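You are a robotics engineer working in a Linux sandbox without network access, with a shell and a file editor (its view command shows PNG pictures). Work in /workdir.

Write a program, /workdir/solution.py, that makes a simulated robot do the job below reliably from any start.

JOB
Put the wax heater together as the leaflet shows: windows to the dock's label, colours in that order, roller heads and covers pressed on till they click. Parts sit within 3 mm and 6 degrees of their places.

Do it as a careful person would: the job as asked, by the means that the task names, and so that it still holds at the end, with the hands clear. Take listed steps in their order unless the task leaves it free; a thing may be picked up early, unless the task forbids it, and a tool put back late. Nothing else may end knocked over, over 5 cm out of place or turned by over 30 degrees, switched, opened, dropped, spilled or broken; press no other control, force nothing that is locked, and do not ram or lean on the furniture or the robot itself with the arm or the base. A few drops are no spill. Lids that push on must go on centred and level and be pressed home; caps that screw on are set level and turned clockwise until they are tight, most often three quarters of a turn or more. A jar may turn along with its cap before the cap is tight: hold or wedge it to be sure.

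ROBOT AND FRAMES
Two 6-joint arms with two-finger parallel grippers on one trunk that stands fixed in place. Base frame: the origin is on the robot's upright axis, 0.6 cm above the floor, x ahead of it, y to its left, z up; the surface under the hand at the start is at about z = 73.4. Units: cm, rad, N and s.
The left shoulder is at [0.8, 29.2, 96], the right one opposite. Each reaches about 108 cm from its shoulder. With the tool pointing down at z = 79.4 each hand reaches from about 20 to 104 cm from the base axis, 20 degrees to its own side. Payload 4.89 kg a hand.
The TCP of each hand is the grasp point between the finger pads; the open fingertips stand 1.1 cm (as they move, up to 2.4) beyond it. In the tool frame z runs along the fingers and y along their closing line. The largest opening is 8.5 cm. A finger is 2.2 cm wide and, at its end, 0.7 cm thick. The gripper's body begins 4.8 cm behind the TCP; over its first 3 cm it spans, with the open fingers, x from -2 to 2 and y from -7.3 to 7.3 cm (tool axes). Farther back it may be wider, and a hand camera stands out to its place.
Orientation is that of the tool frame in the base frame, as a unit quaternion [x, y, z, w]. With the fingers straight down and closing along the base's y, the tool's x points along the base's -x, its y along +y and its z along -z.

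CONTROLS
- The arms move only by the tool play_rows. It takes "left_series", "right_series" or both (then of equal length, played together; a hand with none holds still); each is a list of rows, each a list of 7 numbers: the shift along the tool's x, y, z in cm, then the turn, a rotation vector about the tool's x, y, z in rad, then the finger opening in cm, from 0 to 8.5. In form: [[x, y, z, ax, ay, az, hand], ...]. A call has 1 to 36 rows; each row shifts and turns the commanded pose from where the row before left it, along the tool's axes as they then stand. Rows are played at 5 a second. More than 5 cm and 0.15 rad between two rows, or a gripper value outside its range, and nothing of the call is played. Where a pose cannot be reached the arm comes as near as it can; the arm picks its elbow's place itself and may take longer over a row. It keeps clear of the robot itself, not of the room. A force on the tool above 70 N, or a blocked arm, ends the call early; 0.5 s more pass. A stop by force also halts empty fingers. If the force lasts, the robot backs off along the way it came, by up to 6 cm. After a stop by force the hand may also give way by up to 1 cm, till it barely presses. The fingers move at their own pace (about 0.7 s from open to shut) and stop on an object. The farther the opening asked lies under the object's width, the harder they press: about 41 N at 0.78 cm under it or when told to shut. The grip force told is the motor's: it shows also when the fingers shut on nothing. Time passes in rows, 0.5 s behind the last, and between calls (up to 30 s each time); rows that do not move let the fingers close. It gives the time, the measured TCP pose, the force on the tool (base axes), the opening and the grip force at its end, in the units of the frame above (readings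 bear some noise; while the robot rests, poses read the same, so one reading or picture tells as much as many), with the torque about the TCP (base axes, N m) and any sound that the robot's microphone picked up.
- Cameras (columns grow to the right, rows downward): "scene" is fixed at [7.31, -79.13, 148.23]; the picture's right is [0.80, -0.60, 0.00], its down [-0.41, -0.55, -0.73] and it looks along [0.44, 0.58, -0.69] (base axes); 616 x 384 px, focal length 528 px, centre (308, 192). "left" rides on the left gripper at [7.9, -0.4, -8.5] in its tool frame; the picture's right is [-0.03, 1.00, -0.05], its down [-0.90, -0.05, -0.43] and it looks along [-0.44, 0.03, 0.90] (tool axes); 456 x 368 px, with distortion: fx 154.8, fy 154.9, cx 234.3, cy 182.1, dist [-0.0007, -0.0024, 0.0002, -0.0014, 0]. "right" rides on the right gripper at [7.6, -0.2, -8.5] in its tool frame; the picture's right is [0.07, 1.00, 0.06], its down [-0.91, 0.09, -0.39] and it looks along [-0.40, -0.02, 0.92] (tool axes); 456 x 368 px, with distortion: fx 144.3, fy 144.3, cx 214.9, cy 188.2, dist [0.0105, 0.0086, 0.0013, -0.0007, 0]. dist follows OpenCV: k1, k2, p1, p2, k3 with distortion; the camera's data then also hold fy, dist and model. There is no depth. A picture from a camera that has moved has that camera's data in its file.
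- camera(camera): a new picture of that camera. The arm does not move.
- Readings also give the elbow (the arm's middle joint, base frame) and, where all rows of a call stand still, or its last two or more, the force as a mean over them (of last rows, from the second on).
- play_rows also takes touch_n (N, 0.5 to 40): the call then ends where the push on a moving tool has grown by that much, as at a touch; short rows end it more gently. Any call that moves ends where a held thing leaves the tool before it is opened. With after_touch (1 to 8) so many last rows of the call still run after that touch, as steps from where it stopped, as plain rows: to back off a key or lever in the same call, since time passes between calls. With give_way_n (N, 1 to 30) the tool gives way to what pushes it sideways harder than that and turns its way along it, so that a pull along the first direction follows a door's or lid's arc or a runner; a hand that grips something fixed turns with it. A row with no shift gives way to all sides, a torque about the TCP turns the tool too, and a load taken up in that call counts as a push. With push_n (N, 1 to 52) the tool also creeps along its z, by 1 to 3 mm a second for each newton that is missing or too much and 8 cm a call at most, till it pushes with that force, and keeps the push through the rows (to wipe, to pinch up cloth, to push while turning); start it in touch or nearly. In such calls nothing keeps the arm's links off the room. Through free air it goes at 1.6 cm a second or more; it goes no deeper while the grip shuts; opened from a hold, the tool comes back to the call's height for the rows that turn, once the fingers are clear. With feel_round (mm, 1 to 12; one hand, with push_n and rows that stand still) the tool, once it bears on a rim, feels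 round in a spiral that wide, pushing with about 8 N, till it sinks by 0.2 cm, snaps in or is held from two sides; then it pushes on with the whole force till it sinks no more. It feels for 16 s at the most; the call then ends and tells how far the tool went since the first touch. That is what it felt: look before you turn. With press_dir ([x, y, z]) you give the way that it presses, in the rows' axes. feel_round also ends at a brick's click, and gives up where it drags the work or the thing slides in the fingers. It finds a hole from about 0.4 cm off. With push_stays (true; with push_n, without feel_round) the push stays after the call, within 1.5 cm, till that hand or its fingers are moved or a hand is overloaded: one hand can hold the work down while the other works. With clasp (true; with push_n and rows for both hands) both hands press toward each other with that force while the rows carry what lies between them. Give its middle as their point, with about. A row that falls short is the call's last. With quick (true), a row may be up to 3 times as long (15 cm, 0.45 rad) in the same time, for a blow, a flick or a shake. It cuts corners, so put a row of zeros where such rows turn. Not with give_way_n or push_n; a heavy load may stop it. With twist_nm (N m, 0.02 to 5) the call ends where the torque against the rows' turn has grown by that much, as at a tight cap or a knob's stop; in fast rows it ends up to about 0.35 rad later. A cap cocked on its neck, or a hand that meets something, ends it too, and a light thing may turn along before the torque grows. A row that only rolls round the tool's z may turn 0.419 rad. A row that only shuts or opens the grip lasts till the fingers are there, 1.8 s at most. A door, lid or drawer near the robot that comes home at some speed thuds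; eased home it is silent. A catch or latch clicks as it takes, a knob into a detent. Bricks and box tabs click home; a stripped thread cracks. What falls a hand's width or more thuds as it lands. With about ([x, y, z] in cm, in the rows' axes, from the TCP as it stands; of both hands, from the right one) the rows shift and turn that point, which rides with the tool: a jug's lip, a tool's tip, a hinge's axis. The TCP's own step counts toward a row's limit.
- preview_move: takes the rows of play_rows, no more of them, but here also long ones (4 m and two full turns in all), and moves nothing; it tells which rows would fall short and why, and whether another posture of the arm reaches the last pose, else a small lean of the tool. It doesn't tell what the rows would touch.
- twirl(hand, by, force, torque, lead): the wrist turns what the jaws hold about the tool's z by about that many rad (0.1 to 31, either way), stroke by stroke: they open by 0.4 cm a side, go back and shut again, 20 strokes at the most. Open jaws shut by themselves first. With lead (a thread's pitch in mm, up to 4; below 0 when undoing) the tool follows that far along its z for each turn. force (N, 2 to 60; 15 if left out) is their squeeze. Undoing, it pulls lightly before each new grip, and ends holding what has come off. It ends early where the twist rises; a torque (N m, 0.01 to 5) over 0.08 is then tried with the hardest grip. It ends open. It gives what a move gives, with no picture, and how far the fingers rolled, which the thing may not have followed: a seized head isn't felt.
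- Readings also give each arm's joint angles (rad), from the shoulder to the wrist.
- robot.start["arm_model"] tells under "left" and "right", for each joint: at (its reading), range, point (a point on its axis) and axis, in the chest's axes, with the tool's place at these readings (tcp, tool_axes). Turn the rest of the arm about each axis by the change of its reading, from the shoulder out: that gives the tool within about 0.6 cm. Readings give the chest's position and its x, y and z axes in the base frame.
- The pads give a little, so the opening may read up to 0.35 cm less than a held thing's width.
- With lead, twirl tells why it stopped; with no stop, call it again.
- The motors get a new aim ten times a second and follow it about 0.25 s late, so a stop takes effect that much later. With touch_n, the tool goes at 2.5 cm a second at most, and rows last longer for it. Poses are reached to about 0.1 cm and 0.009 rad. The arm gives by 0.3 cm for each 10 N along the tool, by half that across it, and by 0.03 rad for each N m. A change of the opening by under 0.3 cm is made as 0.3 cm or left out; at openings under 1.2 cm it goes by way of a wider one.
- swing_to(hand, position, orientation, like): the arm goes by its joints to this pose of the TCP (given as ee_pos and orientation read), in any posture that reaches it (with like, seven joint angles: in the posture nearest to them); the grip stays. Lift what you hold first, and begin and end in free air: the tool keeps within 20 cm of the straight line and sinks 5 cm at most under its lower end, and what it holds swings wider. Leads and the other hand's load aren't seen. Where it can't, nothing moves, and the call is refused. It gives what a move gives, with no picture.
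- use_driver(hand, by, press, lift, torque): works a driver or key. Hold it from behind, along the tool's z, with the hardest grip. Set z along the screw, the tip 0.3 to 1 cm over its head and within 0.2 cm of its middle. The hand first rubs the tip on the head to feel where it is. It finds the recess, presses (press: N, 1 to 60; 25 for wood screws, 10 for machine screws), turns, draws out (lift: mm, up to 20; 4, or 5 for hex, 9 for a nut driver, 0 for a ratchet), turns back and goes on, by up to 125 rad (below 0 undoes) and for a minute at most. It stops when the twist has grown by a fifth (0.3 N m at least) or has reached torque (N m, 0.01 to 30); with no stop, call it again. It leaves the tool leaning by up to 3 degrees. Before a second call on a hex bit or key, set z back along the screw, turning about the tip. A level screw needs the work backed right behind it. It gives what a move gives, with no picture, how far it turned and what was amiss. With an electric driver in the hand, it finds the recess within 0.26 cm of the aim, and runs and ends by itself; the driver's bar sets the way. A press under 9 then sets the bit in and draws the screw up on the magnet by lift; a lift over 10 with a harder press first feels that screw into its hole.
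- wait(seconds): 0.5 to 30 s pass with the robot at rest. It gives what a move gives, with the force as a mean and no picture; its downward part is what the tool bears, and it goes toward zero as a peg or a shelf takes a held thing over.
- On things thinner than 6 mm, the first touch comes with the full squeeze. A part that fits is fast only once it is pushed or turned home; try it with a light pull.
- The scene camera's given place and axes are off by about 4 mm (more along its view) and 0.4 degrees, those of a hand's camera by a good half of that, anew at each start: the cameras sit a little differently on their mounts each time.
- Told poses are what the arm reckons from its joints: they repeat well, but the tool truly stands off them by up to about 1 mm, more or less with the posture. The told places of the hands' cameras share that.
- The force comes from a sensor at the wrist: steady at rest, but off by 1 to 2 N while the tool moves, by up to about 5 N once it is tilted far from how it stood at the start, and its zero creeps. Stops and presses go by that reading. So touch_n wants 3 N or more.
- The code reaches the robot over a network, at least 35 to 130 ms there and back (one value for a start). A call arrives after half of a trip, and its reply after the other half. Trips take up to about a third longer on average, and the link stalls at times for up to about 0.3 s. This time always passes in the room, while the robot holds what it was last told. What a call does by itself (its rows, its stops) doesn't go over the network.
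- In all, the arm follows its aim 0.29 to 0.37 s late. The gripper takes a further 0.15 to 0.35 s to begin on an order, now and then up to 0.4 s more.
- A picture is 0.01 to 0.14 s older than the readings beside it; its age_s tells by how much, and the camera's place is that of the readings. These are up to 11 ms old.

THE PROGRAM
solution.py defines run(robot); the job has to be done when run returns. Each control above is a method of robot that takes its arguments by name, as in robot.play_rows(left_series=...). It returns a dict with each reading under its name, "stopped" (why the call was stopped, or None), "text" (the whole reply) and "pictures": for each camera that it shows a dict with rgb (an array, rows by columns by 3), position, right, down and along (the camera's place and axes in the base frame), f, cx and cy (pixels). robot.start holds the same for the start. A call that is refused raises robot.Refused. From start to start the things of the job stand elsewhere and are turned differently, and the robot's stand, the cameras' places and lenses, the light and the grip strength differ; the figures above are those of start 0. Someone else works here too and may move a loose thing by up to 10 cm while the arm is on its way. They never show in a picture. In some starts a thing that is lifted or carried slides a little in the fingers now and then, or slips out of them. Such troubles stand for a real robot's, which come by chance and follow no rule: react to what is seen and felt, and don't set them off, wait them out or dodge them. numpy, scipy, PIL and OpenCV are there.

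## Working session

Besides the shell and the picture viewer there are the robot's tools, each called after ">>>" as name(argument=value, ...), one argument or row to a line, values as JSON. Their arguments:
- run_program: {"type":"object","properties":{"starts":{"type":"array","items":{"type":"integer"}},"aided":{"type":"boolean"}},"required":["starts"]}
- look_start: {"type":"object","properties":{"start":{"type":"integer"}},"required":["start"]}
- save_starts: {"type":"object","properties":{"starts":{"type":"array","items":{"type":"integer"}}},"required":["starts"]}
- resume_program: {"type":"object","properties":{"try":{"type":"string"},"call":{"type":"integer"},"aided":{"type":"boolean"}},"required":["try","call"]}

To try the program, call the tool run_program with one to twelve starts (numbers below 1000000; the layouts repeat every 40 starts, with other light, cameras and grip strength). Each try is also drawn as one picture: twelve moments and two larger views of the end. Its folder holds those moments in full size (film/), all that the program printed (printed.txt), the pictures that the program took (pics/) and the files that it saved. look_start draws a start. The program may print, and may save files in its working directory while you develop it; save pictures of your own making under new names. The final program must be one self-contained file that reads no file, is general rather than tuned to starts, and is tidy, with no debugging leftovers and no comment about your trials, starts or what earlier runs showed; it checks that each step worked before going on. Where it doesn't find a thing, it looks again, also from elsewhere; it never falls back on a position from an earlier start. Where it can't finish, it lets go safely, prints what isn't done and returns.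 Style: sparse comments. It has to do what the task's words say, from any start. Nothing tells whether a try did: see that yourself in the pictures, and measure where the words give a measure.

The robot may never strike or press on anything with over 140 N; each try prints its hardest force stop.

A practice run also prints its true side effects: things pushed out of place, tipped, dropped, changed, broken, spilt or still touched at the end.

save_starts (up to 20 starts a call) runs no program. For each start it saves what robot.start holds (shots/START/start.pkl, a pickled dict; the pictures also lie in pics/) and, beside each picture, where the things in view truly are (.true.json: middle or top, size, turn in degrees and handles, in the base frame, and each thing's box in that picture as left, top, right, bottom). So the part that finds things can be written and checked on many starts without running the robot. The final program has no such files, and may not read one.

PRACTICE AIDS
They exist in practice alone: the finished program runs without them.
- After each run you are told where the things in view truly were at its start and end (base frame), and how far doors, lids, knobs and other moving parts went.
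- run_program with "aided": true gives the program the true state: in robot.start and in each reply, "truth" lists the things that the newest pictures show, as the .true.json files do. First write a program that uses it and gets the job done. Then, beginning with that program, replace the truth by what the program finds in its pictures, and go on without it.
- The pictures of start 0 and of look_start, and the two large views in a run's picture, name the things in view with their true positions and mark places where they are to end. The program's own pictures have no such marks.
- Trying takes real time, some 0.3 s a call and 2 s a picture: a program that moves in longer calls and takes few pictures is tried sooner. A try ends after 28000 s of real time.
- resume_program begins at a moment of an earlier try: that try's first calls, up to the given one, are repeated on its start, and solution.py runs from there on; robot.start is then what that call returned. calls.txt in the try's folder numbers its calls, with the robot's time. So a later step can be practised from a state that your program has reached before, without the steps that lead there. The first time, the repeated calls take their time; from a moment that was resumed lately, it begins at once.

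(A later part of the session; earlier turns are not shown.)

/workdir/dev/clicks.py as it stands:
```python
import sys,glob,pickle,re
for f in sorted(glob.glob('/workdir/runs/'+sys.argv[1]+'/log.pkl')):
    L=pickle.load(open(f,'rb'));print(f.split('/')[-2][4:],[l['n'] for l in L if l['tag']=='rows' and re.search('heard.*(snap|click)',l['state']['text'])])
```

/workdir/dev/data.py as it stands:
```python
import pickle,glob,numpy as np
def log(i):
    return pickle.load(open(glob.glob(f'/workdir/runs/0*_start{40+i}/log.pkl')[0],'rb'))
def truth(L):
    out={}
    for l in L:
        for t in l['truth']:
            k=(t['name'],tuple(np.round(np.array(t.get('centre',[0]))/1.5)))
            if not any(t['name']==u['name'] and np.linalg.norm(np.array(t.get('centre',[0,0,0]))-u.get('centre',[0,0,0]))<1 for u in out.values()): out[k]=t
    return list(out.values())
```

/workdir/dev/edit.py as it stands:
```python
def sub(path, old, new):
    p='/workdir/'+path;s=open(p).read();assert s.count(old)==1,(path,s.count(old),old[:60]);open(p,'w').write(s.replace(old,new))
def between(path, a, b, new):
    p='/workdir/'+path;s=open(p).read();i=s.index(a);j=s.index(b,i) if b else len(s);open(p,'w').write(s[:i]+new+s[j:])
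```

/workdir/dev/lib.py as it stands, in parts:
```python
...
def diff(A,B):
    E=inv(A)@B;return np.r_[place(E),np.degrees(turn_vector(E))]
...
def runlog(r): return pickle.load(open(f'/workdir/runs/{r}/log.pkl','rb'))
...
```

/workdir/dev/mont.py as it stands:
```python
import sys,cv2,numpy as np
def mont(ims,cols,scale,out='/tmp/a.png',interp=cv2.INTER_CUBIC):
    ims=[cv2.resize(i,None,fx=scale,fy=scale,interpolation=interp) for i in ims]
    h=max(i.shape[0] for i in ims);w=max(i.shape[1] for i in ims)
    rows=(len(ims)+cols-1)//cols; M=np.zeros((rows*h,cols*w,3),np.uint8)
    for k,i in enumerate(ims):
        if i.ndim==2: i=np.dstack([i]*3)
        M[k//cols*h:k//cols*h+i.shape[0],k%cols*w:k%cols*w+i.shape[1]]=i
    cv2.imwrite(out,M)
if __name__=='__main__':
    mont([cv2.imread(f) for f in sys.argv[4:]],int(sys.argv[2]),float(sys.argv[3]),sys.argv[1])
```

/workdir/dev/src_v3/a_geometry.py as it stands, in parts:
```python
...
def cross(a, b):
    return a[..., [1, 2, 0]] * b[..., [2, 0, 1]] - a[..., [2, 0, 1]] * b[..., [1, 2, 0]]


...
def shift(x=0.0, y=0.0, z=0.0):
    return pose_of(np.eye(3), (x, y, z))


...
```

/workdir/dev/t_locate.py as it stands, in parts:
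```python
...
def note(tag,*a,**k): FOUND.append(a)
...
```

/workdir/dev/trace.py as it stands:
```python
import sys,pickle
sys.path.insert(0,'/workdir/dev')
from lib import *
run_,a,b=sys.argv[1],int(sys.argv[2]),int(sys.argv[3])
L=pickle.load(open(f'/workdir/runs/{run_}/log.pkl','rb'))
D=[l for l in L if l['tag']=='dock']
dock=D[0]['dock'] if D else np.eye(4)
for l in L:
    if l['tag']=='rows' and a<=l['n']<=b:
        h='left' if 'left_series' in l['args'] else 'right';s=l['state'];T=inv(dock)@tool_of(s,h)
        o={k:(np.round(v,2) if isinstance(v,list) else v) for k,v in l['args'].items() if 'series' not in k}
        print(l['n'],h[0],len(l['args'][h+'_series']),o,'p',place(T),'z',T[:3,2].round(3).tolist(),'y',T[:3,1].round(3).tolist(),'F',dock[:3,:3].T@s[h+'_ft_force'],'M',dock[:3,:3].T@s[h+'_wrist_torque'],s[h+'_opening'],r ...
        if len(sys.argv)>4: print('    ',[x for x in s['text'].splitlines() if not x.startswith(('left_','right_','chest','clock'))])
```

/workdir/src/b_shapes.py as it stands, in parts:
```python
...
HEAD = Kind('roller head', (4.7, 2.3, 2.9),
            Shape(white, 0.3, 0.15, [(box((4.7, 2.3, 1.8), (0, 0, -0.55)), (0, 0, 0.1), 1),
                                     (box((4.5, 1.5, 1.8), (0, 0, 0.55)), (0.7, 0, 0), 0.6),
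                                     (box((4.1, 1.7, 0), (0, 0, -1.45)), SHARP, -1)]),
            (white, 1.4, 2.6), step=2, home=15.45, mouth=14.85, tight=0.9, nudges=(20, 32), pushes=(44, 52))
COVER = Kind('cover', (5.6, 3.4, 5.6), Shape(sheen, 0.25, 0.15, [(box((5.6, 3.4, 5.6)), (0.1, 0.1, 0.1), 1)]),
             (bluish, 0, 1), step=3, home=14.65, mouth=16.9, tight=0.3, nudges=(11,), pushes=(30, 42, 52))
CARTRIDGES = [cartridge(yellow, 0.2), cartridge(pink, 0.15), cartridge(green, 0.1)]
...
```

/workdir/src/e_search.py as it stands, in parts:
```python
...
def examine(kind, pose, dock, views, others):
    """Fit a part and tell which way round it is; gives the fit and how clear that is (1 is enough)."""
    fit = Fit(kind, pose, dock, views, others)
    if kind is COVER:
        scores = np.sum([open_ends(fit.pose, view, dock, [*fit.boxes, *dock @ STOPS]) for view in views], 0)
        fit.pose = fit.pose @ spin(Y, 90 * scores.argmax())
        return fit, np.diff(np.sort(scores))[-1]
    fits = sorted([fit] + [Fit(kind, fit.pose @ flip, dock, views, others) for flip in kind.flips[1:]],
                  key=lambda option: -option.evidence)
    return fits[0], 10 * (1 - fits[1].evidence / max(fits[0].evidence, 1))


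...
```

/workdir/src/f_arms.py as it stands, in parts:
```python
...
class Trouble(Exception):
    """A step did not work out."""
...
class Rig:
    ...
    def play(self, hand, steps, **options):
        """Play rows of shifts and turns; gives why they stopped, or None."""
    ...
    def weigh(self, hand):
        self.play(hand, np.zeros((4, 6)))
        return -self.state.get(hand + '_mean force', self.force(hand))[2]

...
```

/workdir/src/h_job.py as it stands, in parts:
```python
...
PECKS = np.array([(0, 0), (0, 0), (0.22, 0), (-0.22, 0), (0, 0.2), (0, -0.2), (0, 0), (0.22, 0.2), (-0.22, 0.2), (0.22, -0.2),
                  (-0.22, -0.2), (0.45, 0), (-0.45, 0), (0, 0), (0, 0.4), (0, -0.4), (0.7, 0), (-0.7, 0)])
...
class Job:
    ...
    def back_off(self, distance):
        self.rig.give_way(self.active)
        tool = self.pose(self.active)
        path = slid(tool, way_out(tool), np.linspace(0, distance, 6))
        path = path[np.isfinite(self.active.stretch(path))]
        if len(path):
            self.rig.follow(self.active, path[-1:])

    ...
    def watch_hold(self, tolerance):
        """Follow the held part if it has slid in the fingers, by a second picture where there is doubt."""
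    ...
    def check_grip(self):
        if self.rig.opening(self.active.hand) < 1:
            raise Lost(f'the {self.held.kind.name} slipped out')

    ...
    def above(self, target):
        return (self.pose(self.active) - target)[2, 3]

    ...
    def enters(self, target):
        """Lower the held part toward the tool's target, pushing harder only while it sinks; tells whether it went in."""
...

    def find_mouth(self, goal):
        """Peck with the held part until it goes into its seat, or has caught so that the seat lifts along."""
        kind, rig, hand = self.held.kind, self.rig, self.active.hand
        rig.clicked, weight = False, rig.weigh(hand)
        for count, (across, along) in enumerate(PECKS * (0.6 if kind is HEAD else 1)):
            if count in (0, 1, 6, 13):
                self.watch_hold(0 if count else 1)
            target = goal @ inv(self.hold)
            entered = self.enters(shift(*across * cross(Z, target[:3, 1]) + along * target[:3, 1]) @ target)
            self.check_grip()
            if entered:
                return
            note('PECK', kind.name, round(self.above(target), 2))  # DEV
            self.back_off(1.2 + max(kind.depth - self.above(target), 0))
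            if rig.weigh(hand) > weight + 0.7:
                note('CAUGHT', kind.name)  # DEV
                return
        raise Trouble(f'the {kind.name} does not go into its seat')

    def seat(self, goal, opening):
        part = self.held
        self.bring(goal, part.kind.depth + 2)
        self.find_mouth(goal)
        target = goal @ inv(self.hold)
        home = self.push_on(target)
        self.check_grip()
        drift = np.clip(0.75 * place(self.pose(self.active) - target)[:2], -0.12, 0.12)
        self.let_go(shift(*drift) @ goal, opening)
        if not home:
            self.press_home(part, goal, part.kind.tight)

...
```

View /tmp/m.png

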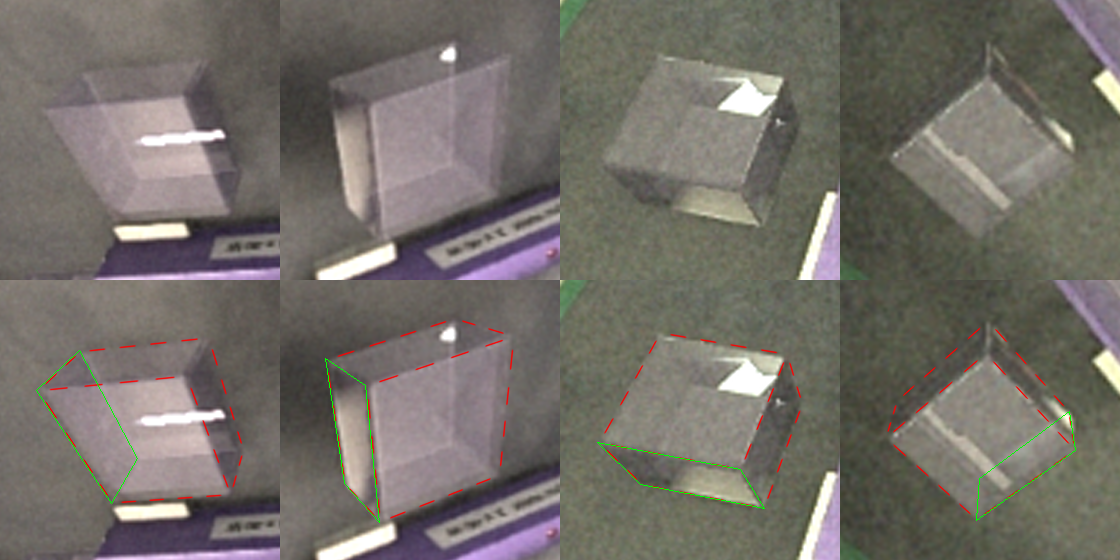

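```bash
cd /workdir && cat > /tmp/w.py <<'E'
import sys
sys.path.insert(0,'/workdir/dev')
from lib import *
L=runlog('020_start32')
print([(l['n'],l['state']['left_mean force'][2]) for l in L if l['tag']=='rows' and 400<=l['n']<=520 and 'left_series' in l['args'] and len(l['args'])==1 and len(l['args']['left_series'])==4 and 'left_mean force' in l['state']])
E
python3 /tmp/w.py; python3 dev/trace.py 020_start32 510 523 | cut -c1-190
```

```text
[(402, -1.39), (409, -1.76), (420, -1.64), (427, -1.79), (433, -1.54), (440, -1.54), (446, -1.5), (456, -1.48), (462, -1.56), (468, -1.71), (474, -1.84), (481, -1.59), (487, -1.6), (494, -1.77), (505, -1.77), (510, -1.96), (515, -2.3)]
510 l 4 {} p [-7.26 -1.39 22.88] z [0.002, 0.863, -0.505] y [1.0, -0.001, 0.001] F [ 0.98  1.17 -1.8 ] M [0.11 0.12 0.09] 5.56 1126.2 
511 l 4 {'touch_n': 5} p [-8.02 -1.44 22.86] z [0.002, 0.863, -0.505] y [1.0, -0.001, 0.001] F [ 0.74  0.9  -1.9 ] M [0.17 0.11 0.07] 5.56 1127.7 
512 l 12 {'touch_n': 4} p [-8.01 -1.51 21.36] z [-0.002, 0.864, -0.503] y [1.0, 0.003, 0.002] F [0.16 1.09 0.1 ] M [0.06 0.04 0.03] 5.56 1131.1 stopped in row 12 (left hand): the force on th
513 l 16 {'touch_n': 12} p [-8.03 -1.55 21.34] z [-0.003, 0.869, -0.495] y [1.0, 0.005, 0.003] F [0.5  1.34 0.6 ] M [0.09 0.03 0.06] 5.56 1132.6 stopped in row 4 (left hand): the force on th
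514 l 4 {} p [-7.99 -1.42 22.89] z [-0.003, 0.864, -0.503] y [1.0, 0.005, 0.003] F [ 0.41  0.75 -2.4 ] M [0.22 0.09 0.02] 5.56 1134.1 
515 l 4 {} p [-7.99 -1.43 22.89] z [-0.003, 0.864, -0.503] y [1.0, 0.005, 0.003] F [ 0.33  0.86 -2.2 ] M [0.18 0.08 0.01] 5.56 1135.7 
516 l 5 {'push_n': 30, 'press_dir': array([-0.86, -0.  ,  0.5 ])} p [-8.02 -1.56 21.26] z [-0.002, 0.878, -0.479] y [1.0, 0.007, 0.009] F [-0.15  1.03 24.2 ] M [0.49 0.19 0.08] 5.56 1137.4 
517 l 5 {'push_n': 30, 'press_dir': array([-0.88, -0.01,  0.48])} p [-8.02 -1.6  21.24] z [-0.005, 0.882, -0.471] y [1.0, 0.01, 0.009] F [-0.15  1.03 29.2 ] M [0.59 0.17 0.07] 5.56 1139.1 
518 l 5 {'push_n': 42, 'press_dir': array([-0.88, -0.01,  0.47])} p [-8.01 -1.7  18.75] z [-0.005, 0.868, -0.497] y [1.0, 0.005, -0.001] F [ 0.48 -2.2   4.6 ] M [0.34 0.05 0.04] 5.61 1140.8 
519 l 5 {'push_n': 42, 'press_dir': array([-0.87,  0.  ,  0.5 ])} p [-7.96 -1.67 15.78] z [-0.003, 0.869, -0.495] y [1.0, 0.004, 0.001] F [ 0.64 -1.11  3.  ] M [ 0.3  -0.07 -0.01] 5.61 1142.
520 l 1 {} p [-7.95 -1.69 15.8 ] z [0.001, 0.869, -0.495] y [1.0, 0.001, 0.003] F [ 0.87  1.08 -1.  ] M [0.06 0.08 0.11] 6.32 1145.2 
521 l 5 {} p [-8.02 -1.53 19.98] z [-0.001, 0.864, -0.503] y [1.0, 0.002, 0.001] F [ 0.44  0.94 -1.6 ] M [0.14 0.07 0.02] 6.36 1147.0 
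522 l 4 {} p [-7.93 -1.66 20.28] z [-0.001, 0.864, -0.503] y [1.0, 0.002, 0.001] F [ 0.13  0.89 -1.6 ] M [ 0.14  0.07 -0.01] 6.36 1148.5 
```

```bash
cd /workdir && python3 - <<'E'
import sys;sys.path.insert(0,'dev')
from edit import *
between('src/h_job.py','    def find_mouth(','    def seat(','''    def find_mouth(self, goal):
        """Peck with the held part until it goes into its seat, or has caught so that the seat lifts along."""
        kind, rig, hand = self.held.kind, self.rig, self.active.hand
        rig.clicked = False
        for count, (across, along) in enumerate(PECKS * (0.6 if kind is HEAD else 1)):
            if count in (0, 1, 6, 13):
                self.watch_hold(0 if count else 1)
            target, weight = goal @ inv(self.hold), rig.weigh(hand)
            entered = self.enters(shift(*across * cross(Z, target[:3, 1]) + along * target[:3, 1]) @ target)
            self.check_grip()
            if entered:
                return
            height = self.above(target)
            note('PECK', kind.name, round(height, 2))  # DEV
            self.back_off(1.2 + max(kind.depth - height, 0))
            if rig.weigh(hand) > weight + (0.85 if kind in CARTRIDGES else 1.6):
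                note('CAUGHT', kind.name)  # DEV
                return
            if kind is COVER and count >= 3 and height > kind.depth - 0.45:
                raise Trouble('the cover is not held with its open end down')
        raise Trouble(f'the {kind.name} does not go into its seat')

''')
sub('src/e_search.py',"return fit, np.diff(np.sort(scores))[-1]","return fit, np.diff(np.sort(scores))[-1] / 3")
sub('src/f_arms.py',"self.play(hand, np.zeros((4, 6)))","self.play(hand, np.zeros((6, 6)))")
E
grep -h "inspect heater\|inspect roller\|inspect [a-z]* cartridge" runs/0{18,19,20}*/notes.txt | sed 's/roller //;s/[a-z]* cartridge/cart/' | awk '{print $6,$3,$4,$5}' | sort -n | head -12 | tr '\n' ';'; python3 dev/build.py drop=0.12
```

```text
0.38 heater 8 0.76;0.39 heater 8 0.82;0.47 heater 4 0.8;0.72 head 4 0.63;0.72 heater 4 0.7;0.74 heater 8 0.82;0.86 heater 4 0.8;0.92 heater 8 0.77;1.19 heater 4 0.79;1.21 heater 4 0.72;1.22 heater 4 0.78;1.26 heater 4 0.75;1925 lines
```

>>> run_program(
  starts=[39,1,4,7,9,12,20,26],
  aided=true,
)

```text
start 39: the program ran to its end; ended at 1140 s after 495 calls; force stops 0; side effects: none; picture: runs/021_start39/film.png
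truly, at the start (base frame, cm): cartridge heater middle [40.7, 12.1, 81.1], turned 164.0 degrees; yellow wax cartridge middle [46.0, -42.4, 80.2], turned 146.0 degrees; cartridge heater middle [34.5, 28.1, 76.3], turned 36.0 degrees; pink wax cartridge middle [36.7, -25.1, 81.4], turned -72.0 degrees; cartridge heater middle [57.6, 18.7, 81.1], turned 125.0 degrees; green wax cartridge middle [51.6, -34.3, 81.4], turned -91.0 degrees; roller head middle [37.2, -16.9, 76.9], turned -116.0 degrees; dust cover middle [32.9, -4.3, 77.5], turned -12.0 degrees; roller head middle [39.7, 3.1, 76.9], turned -77.0 degrees; dust cover middle [29.7, -15.5, 77.5], turned 95.0 degrees; roller head middle [61.3, -4.0, 76.9], turned -72.0 degrees; dust cover middle [53.8, -43.4, 76.3], turned -176.0 degrees; heater dock middle [50.4, -9.7, 77.6], turned -92.0 degrees; black job board middle [45.9, -9.6, 76.3], turned -92.0 degrees; wax heater leaflet middle [78.0, -19.0, 87.9], turned -90.0 degrees; towel middle [77.6, 25.5, 77.1], its own corners [[87.8, 28.4, 76.8], [83.5, 18.6, 74.9], [83.9, 19.8, 75.5], [72.1, 38.1, 75.7]], 23% lying open
truly, at the end (base frame, cm): cartridge heater middle [50.5, -9.7, 82.3], turned -92.0 degrees; yellow wax cartridge middle [50.8, -2.1, 85.0], turned 88.0 degrees; cartridge heater middle [50.2, -17.3, 82.3], turned -92.0 degrees; pink wax cartridge middle [50.5, -9.7, 85.0], turned -92.0 degrees; cartridge heater middle [50.7, -2.1, 82.3], turned -92.0 degrees; green wax cartridge middle [50.2, -17.3, 85.0], turned -92.0 degrees; roller head middle [50.7, -2.1, 91.3], turned 88.0 degrees; dust cover middle [50.5, -9.7, 90.4], turned 88.0 degrees; roller head middle [50.2, -17.3, 91.3], turned 88.0 degrees; dust cover middle [50.2, -17.3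, 90.4], turned 88.0 degrees; roller head middle [50.5, -9.7, 91.3], turned 88.0 degrees; dust cover middle [50.7, -2.1, 90.4], turned 88.0 degrees
clock 1139.6 real 1189 cpu 58

start 1: the program ran to its end; ended at 1006 s after 425 calls; force stops 0; side effects: none; picture: runs/021_start1/film.png
truly, at the start (base frame, cm): cartridge heater middle [73.9, 25.0, 80.5], turned 56.0 degrees; yellow wax cartridge middle [93.9, -15.9, 80.8], turned 119.0 degrees; cartridge heater middle [59.4, 18.6, 80.5], turned 106.0 degrees; pink wax cartridge middle [90.8, -19.9, 80.8], turned -76.0 degrees; cartridge heater middle [64.5, 29.0, 80.5], turned 78.0 degrees; green wax cartridge middle [81.6, -32.5, 79.6], turned 89.0 degrees; roller head middle [86.6, 8.4, 76.3], turned 179.0 degrees; dust cover middle [60.5, 2.8, 76.9], turned 31.0 degrees; roller head middle [50.0, 25.0, 75.1], turned -59.0 degrees; dust cover middle [74.5, -9.9, 76.9], turned -64.0 degrees; roller head middle [85.6, -9.5, 76.3], turned -157.0 degrees; dust cover middle [64.4, 10.7, 76.9], turned 153.0 degrees; heater dock middle [79.9, 4.3, 77.0], turned -60.0 degrees; black job board middle [76.0, 2.0, 75.7], turned -60.0 degrees
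truly, at the end (base frame, cm): cartridge heater middle [83.8, -2.3, 81.7], turned -60.0 degrees; yellow wax cartridge middle [76.1, 10.9, 84.4], turned 120.0 degrees; cartridge heater middle [79.9, 4.3, 81.7], turned -60.0 degrees; pink wax cartridge middle [80.0, 4.3, 84.4], turned -60.0 degrees; cartridge heater middle [76.1, 10.9, 81.7], turned -60.0 degrees; green wax cartridge middle [83.8, -2.3, 84.4], turned 120.0 degrees; roller head middle [79.9, 4.3, 90.7], turned 120.0 degrees; dust cover middle [83.8, -2.3, 89.8], turned 120.0 degrees; roller head middle [83.8, -2.3, 90.7], turned 120.0 degrees; dust cover middle [76.1, 10.9, 89.8], turned 120.0 degrees; roller head middle [76.1, 10.9, 90.7], turned 120.0 degrees; dust cover middle [79.9, 4.3, 89.8], turned 120.0 degrees
clock 1005.7 real 1035 cpu 48

start 4: the program ran to its end; ended at 1479 s after 632 calls; force stops 0; side effects: none; picture: runs/021_start4/film.png
truly, at the start (base frame, cm): cartridge heater middle [34.0, 34.8, 76.6], turned -120.0 degrees; yellow wax cartridge middle [41.3, -35.5, 80.5], turned -2.0 degrees; cartridge heater middle [29.7, 24.5, 81.4], turned 83.0 degrees; pink wax cartridge middle [50.2, -25.6, 81.7], turned 91.0 degrees; cartridge heater middle [47.4, 32.4, 80.2], turned 42.0 degrees; green wax cartridge middle [51.5, -40.9, 76.0], turned -13.0 degrees; roller head middle [36.7, 22.4, 77.2], turned -165.0 degrees; dust cover middle [47.7, -18.0, 77.8], turned 107.0 degrees; roller head middle [44.5, 20.7, 77.2], turned 171.0 degrees; dust cover middle [28.7, 13.2, 77.8], turned 49.0 degrees; roller head middle [57.2, 6.0, 77.2], turned 51.0 degrees; dust cover middle [34.3, -12.4, 77.8], turned -30.0 degrees; wax heater leaflet middle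 [75.2, -9.1, 88.2], turned -93.0 degrees; towel middle [73.1, 35.3, 77.4], its own corners [[83.2, 38.8, 77.1], [79.4, 28.8, 75.2], [79.7, 30.0, 75.8], [67.0, 47.7, 76.0]], 23% lying open; heater dock middle [47.8, -1.2, 77.9], turned -89.0 degrees; black job board middle [43.3, -1.2, 76.6], turned -89.0 degrees
truly, at the end (base frame, cm): cartridge heater middle [47.9, -8.7, 82.6], turned -89.0 degrees; yellow wax cartridge middle [47.8, 6.5, 85.3], turned -89.0 degrees; cartridge heater middle [47.7, -1.1, 82.6], turned -89.0 degrees; pink wax cartridge middle [47.7, -1.0, 85.3], turned 91.0 degrees; cartridge heater middle [47.7, 6.5, 82.6], turned -89.0 degrees; green wax cartridge middle [47.8, -8.7, 85.3], turned -89.0 degrees; roller head middle [47.8, -8.7, 91.6], turned 91.0 degrees; dust cover middle [47.9, -8.7, 90.7], turned 91.0 degrees; roller head middle [47.7, -1.1, 91.6], turned 91.0 degrees; dust cover middle [47.7, 6.5, 90.7], turned -89.0 degrees; roller head middle [47.7, 6.5, 91.6], turned 91.0 degrees; dust cover middle [47.7, -1.1, 90.7], turned 91.0 degrees; pump head middle [60.0, -78.8, 81.7], turned -89.0 degrees
clock 1478.5 real 1462 cpu 84

start 7: the program ran to its end; ended at 1837 s after 825 calls; force stops 0; side effects: none; picture: runs/021_start7/film.png
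truly, at the start (base frame, cm): cartridge heater middle [52.7, 27.2, 81.2], turned 142.0 degrees; yellow wax cartridge middle [67.2, -33.3, 80.3], turned -94.0 degrees; cartridge heater middle [53.0, 20.4, 81.2], turned -7.0 degrees; pink wax cartridge middle [78.0, -35.9, 75.8], turned 2.0 degrees; cartridge heater middle [62.8, 34.0, 80.0], turned -13.0 degrees; green wax cartridge middle [58.4, -33.6, 80.3], turned -173.0 degrees; roller head middle [77.9, 27.4, 77.0], turned 84.0 degrees; dust cover middle [56.9, -9.7, 77.6], turned 120.0 degrees; roller head middle [49.5, -15.9, 75.8], turned 93.0 degrees; dust cover middle [73.9, -15.7, 77.6], turned -125.0 degrees; roller head middle [82.0, -5.1, 77.0], turned 49.0 degrees; dust cover middle [65.8, -16.4, 77.6], turned 90.0 degrees; towel middle [94.2, 39.6, 77.1], its own corners [[104.0, 43.8, 76.9], [100.9, 33.5, 74.9], [101.1, 34.7, 75.5], [87.3, 51.6, 75.8]], 23% lying open; heater dock middle [71.3, 1.5, 77.7], turned -85.0 degrees
truly, at the end (base frame, cm): cartridge heater middle [72.1, -6.0, 82.4], turned -85.0 degrees; yellow wax cartridge middle [70.8, 9.0, 85.1], turned 95.0 degrees; cartridge heater middle [71.4, 1.5, 82.4], turned -85.0 degrees; pink wax cartridge middle [71.5, 1.6, 85.1], turned -85.0 degrees; cartridge heater middle [70.8, 9.0, 82.4], turned -85.0 degrees; green wax cartridge middle [72.1, -6.0, 85.1], turned -85.0 degrees; roller head middle [71.5, 1.6, 91.3], turned 95.0 degrees; dust cover middle [72.1, -6.0, 90.5], turned 95.0 degrees; roller head middle [70.8, 9.0, 91.3], turned 95.0 degrees; dust cover middle [71.4, 1.5, 90.5], turned 95.0 degrees; roller head middle [72.1, -6.0, 91.3], turned -85.0 degrees; dust cover middle [70.8, 9.0, 90.5], turned 95.0 degrees
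clock 1837.0 real 1725 cpu 109 176 TROUBLE stopped in row 5 (right hand): the hel 260 TROUBLE stopped in row 7 (right hand): the hel 651 TROUBLE stopped in row 15 (left hand): the hel

start 9: the program ran to its end; ended at 1273 s after 585 calls; force stops 0; side effects: none; picture: runs/021_start9/film.png
truly, at the start (base frame, cm): cartridge heater middle [34.4, 12.5, 79.9], turned 0.0 degrees; yellow wax cartridge middle [47.2, -38.0, 79.0], turned -52.0 degrees; cartridge heater middle [42.6, 13.2, 79.9], turned 62.0 degrees; pink wax cartridge middle [50.5, -28.8, 80.2], turned 89.0 degrees; cartridge heater middle [56.8, 21.7, 79.9], turned -94.0 degrees; green wax cartridge middle [41.2, -17.2, 80.2], turned 21.0 degrees; roller head middle [42.2, 23.7, 75.8], turned -132.0 degrees; dust cover middle [33.5, -18.3, 77.4], turned -166.0 degrees; roller head middle [33.7, 6.4, 75.8], turned 79.0 degrees; dust cover middle [32.5, -8.5, 76.3], turned 69.0 degrees; roller head middle [58.9, -10.2, 75.8], turned 85.0 degrees; dust cover middle [57.5, -26.1, 76.3], turned -10.0 degrees; wax heater leaflet middle [75.4, -18.3, 86.7], turned -102.0 degrees; heater dock middle [50.0, -4.3, 76.4], turned -94.0 degrees; black job board middle [45.5, -4.0, 75.1], turned -94.0 degrees; towel middle [78.1, 30.2, 75.9], its own corners [[88.4, 32.8, 75.6], [83.9, 23.2, 73.7], [84.3, 24.3, 74.3], [73.0, 43.0, 74.5]], 23% lying open
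truly, at the end (base frame, cm): cartridge heater middle [49.6, -11.9, 81.1], turned -94.0 degrees; cartridge heater middle [50.1, -4.2, 81.1], turned -94.0 degrees; pink wax cartridge middle [50.1, -4.2, 83.8], turned 86.0 degrees; cartridge heater middle [50.6, 3.4, 81.1], turned -93.0 degrees; green wax cartridge middle [49.6, -12.0, 83.8], turned 86.0 degrees; roller head middle [50.6, 3.4, 90.1], turned 86.0 degrees; dust cover middle [49.6, -11.9, 89.2], turned -94.0 degrees; roller head middle [50.1, -4.2, 90.1], turned 86.0 degrees; dust cover middle [50.6, 3.4, 89.2], turned 86.0 degrees; roller head middle [49.6, -12.0, 90.1], turned 86.0 degrees; dust cover middle [50.1, -4.2, 89.2], turned -93.0 degrees; pump head middle [56.2, -82.6, 80.2], turned -94.0 degrees
clock 1273.1 real 1332 cpu 70 136 TROUBLE stopped in row 9 (right hand): the hel

start 12: the program ran to its end; ended at 1973 s after 883 calls; force stops 0; side effects: none; picture: runs/021_start12/film.png
truly, at the start (base frame, cm): cartridge heater middle [35.1, 14.6, 80.6], turned 98.0 degrees; yellow wax cartridge middle [47.2, -26.5, 79.8], turned -42.0 degrees; cartridge heater middle [45.3, 28.4, 80.6], turned 19.0 degrees; pink wax cartridge middle [58.0, -22.8, 79.8], turned 9.0 degrees; cartridge heater middle [48.6, 42.2, 79.4], turned -161.0 degrees; green wax cartridge middle [62.9, -4.6, 81.0], turned -31.0 degrees; roller head middle [33.5, 8.1, 76.5], turned 86.0 degrees; dust cover middle [37.2, -24.4, 76.8], turned 56.0 degrees; roller head middle [33.0, 39.3, 75.3], turned 39.0 degrees; dust cover middle [35.8, 0.6, 77.0], turned -74.0 degrees; roller head middle [50.5, 23.6, 76.5], turned -167.0 degrees; dust cover middle [39.0, -10.1, 77.0], turned -172.0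 degrees; heater dock middle [53.7, 8.5, 77.1], turned -84.0 degrees; black job board middle [49.2, 8.1, 75.8], turned -84.0 degrees; wax heater leaflet middle [82.2, 8.2, 87.4], turned -96.0 degrees
truly, at the end (base frame, cm): cartridge heater middle [54.5, 1.0, 81.8], turned -84.0 degrees; yellow wax cartridge middle [53.0, 16.2, 84.6], turned -84.0 degrees; cartridge heater middle [53.6, 8.5, 81.8], turned -84.0 degrees; pink wax cartridge middle [53.7, 8.5, 84.6], turned 96.0 degrees; cartridge heater middle [52.9, 16.2, 81.8], turned -84.0 degrees; green wax cartridge middle [54.4, 1.0, 84.6], turned -84.0 degrees; roller head middle [53.0, 16.2, 90.8], turned 96.0 degrees; dust cover middle [54.5, 1.0, 90.0], turned 96.0 degrees; roller head middle [54.6, 1.0, 91.0], turned 96.0 degrees; dust cover middle [53.6, 8.5, 90.0], turned 95.0 degrees; roller head middle [53.7, 8.5, 90.8], turned -84.0 degrees; dust cover middle [52.9, 16.2, 90.0], turned 96.0 degrees; pump head middle [72.4, -67.8, 80.9], turned -84.0 degrees
clock 1973.1 real 2113 cpu 180 404 TROUBLE the roller head is not home

start 20: the program ran to its end; ended at 733 s after 345 calls; force stops 0; side effects: none; picture: runs/021_start20/film.png
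truly, at the start (base frame, cm): yellow wax cartridge middle [40.2, -35.8, 80.4], turned -159.0 degrees; cartridge heater middle [50.6, 22.6, 81.3], turned 4.0 degrees; pink wax cartridge middle [52.7, -39.3, 77.1], turned -171.0 degrees; cartridge heater middle [46.2, 32.5, 80.1], turned -165.0 degrees; green wax cartridge middle [39.4, -11.1, 81.6], turned -150.0 degrees; roller head middle [35.4, 18.5, 77.1], turned 4.0 degrees; dust cover middle [28.8, -20.8, 77.7], turned 50.0 degrees; roller head middle [32.2, 2.5, 77.1], turned -162.0 degrees; dust cover middle [43.7, 18.0, 77.7], turned 116.0 degrees; roller head middle [57.1, 7.3, 77.1], turned -36.0 degrees; dust cover middle [58.1, -10.2, 77.7], turned -123.0 degrees; wax heater leaflet middle [73.5, -1.0, 88.1], turned -87.0 degrees; heater dock middle [47.4, -0.7, 77.8], turned -85.0 degrees; black job board middle [43.0, -1.1, 76.5], turned -85.0 degrees; towel middle [70.0, 37.6, 77.3], its own corners [[79.7, 41.8, 77.0], [76.7, 31.6, 75.1], [77.0, 32.7, 75.7], [63.0, 49.5, 75.9]], 23% lying open
truly, at the end (base frame, cm): cartridge heater middle [26.1, 35.8, 77.6], turned -86.0 degrees; yellow wax cartridge middle [40.2, -35.8, 80.4], turned -159.0 degrees; cartridge heater middle [47.5, -0.7, 82.5], turned -85.0 degrees; pink wax cartridge middle [52.7, -39.3, 77.1], turned -171.0 degrees; cartridge heater middle [46.7, 6.9, 82.5], turned -85.0 degrees; green wax cartridge middle [39.5, -11.1, 81.6], turned -150.0 degrees; roller head middle [32.1, 13.0, 77.1], turned 6.0 degrees; dust cover middle [28.8, -20.8, 77.7], turned 50.0 degrees; roller head middle [32.2, 2.5, 77.1], turned -162.0 degrees; dust cover middle [43.7, 18.0, 77.7], turned 116.0 degrees; roller head middle [57.1, 7.3,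 77.1], turned -36.0 degrees; dust cover middle [58.1, -10.2, 77.7], turned -123.0 degrees; pump head middle [65.5, -77.2, 81.6], turned -85.0 degrees
Not done: heater 3, pink cartridge 2, yellow cartridge 1, green cartridge 3, roller head 2, roller head 1, roller head 3, cover 2, cover 1, cover 3
clock 732.9 real 652 cpu 124 128 TROUBLE there is no room to take the heater 166 TROUBLE the arm fell short 177 TROUBLE the arm fell short

start 26: the program ran to its end; ended at 1136 s after 510 calls; force stops 0; side effects: none; picture: runs/021_start26/film.png
truly, at the start (base frame, cm): cartridge heater middle [58.9, 37.7, 75.0], turned 151.0 degrees; yellow wax cartridge middle [52.3, -24.8, 80.2], turned 81.0 degrees; cartridge heater middle [73.3, 23.3, 79.8], turned 104.0 degrees; pink wax cartridge middle [56.9, -23.8, 80.2], turned 73.0 degrees; cartridge heater middle [61.9, 32.2, 78.6], turned 75.0 degrees; green wax cartridge middle [68.8, -32.8, 80.2], turned 18.0 degrees; roller head middle [56.4, 14.0, 75.7], turned 146.0 degrees; dust cover middle [38.2, -27.6, 76.2], turned 46.0 degrees; roller head middle [47.8, 4.6, 75.7], turned -169.0 degrees; dust cover middle [61.3, -34.3, 75.8], turned -124.0 degrees; roller head middle [58.1, 20.2, 75.7], turned -33.0 degrees; dust cover middle [46.1, -3.0, 76.2], turned -123.0 degrees; heater dock middle [63.1, -1.8, 76.3], turned -99.0 degrees; black job board middle [58.7, -1.1, 75.0], turned -99.0 degrees; towel middle [94.5, 29.7, 75.8], its own corners [[105.0, 31.4, 75.6], [99.5, 22.2, 73.6], [100.0, 23.3, 74.2], [90.6, 43.0, 74.5]], 23% lying open
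truly, at the end (base frame, cm): cartridge heater middle [62.0, -9.2, 81.0], turned -99.0 degrees; yellow wax cartridge middle [64.4, 5.8, 83.8], turned 81.0 degrees; cartridge heater middle [64.4, 5.8, 81.0], turned -99.0 degrees; pink wax cartridge middle [63.1, -1.7, 83.8], turned -99.0 degrees; cartridge heater middle [63.1, -1.8, 81.0], turned -99.0 degrees; green wax cartridge middle [62.1, -9.2, 83.8], turned 81.0 degrees; roller head middle [64.4, 5.8, 90.0], turned 81.0 degrees; dust cover middle [62.0, -9.2, 89.2], turned 81.0 degrees; roller head middle [62.0, -9.2, 90.0], turned 80.0 degrees; dust cover middle [64.4, 5.8, 89.2], turned 80.0 degrees; roller head middle [63.0, -1.7, 90.0], turned 81.0 degrees; dust cover middle [63.1, -1.8, 89.2], turned 81.0 degrees; pump head middle [61.6, -80.3, 80.1], turned -99.0 degrees
clock 1136.0 real 1172 cpu 60
```

```bash
cd /workdir; wc -l src/*.py; ls runs | tail -12; python3 dev/clicks.py '021_*' | tail -40
```

```text
  164 src/a_geometry.py
  166 src/b_shapes.py
   87 src/c_views.py
   93 src/d_edges.py
  298 src/e_search.py
  285 src/f_arms.py
  242 src/g_plan.py
  530 src/h_job.py
 1865 total
020_start35
020_start36
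020_start37
020_start38
021_start1
021_start12
021_start20
021_start26
021_start39
021_start4
021_start7
021_start9
start1 [244, 292, 345, 368, 393, 417]
start12 [232, 539, 730, 755, 875]
start20 []
start26 [302, 330, 357, 426, 451, 503]
start39 [298, 367, 412, 441, 465, 488]
start4 [302, 353, 400, 509, 536, 624]
start7 [442, 471, 521, 615, 768, 818]
start9 [298, 332, 440, 522, 546, 578]
```

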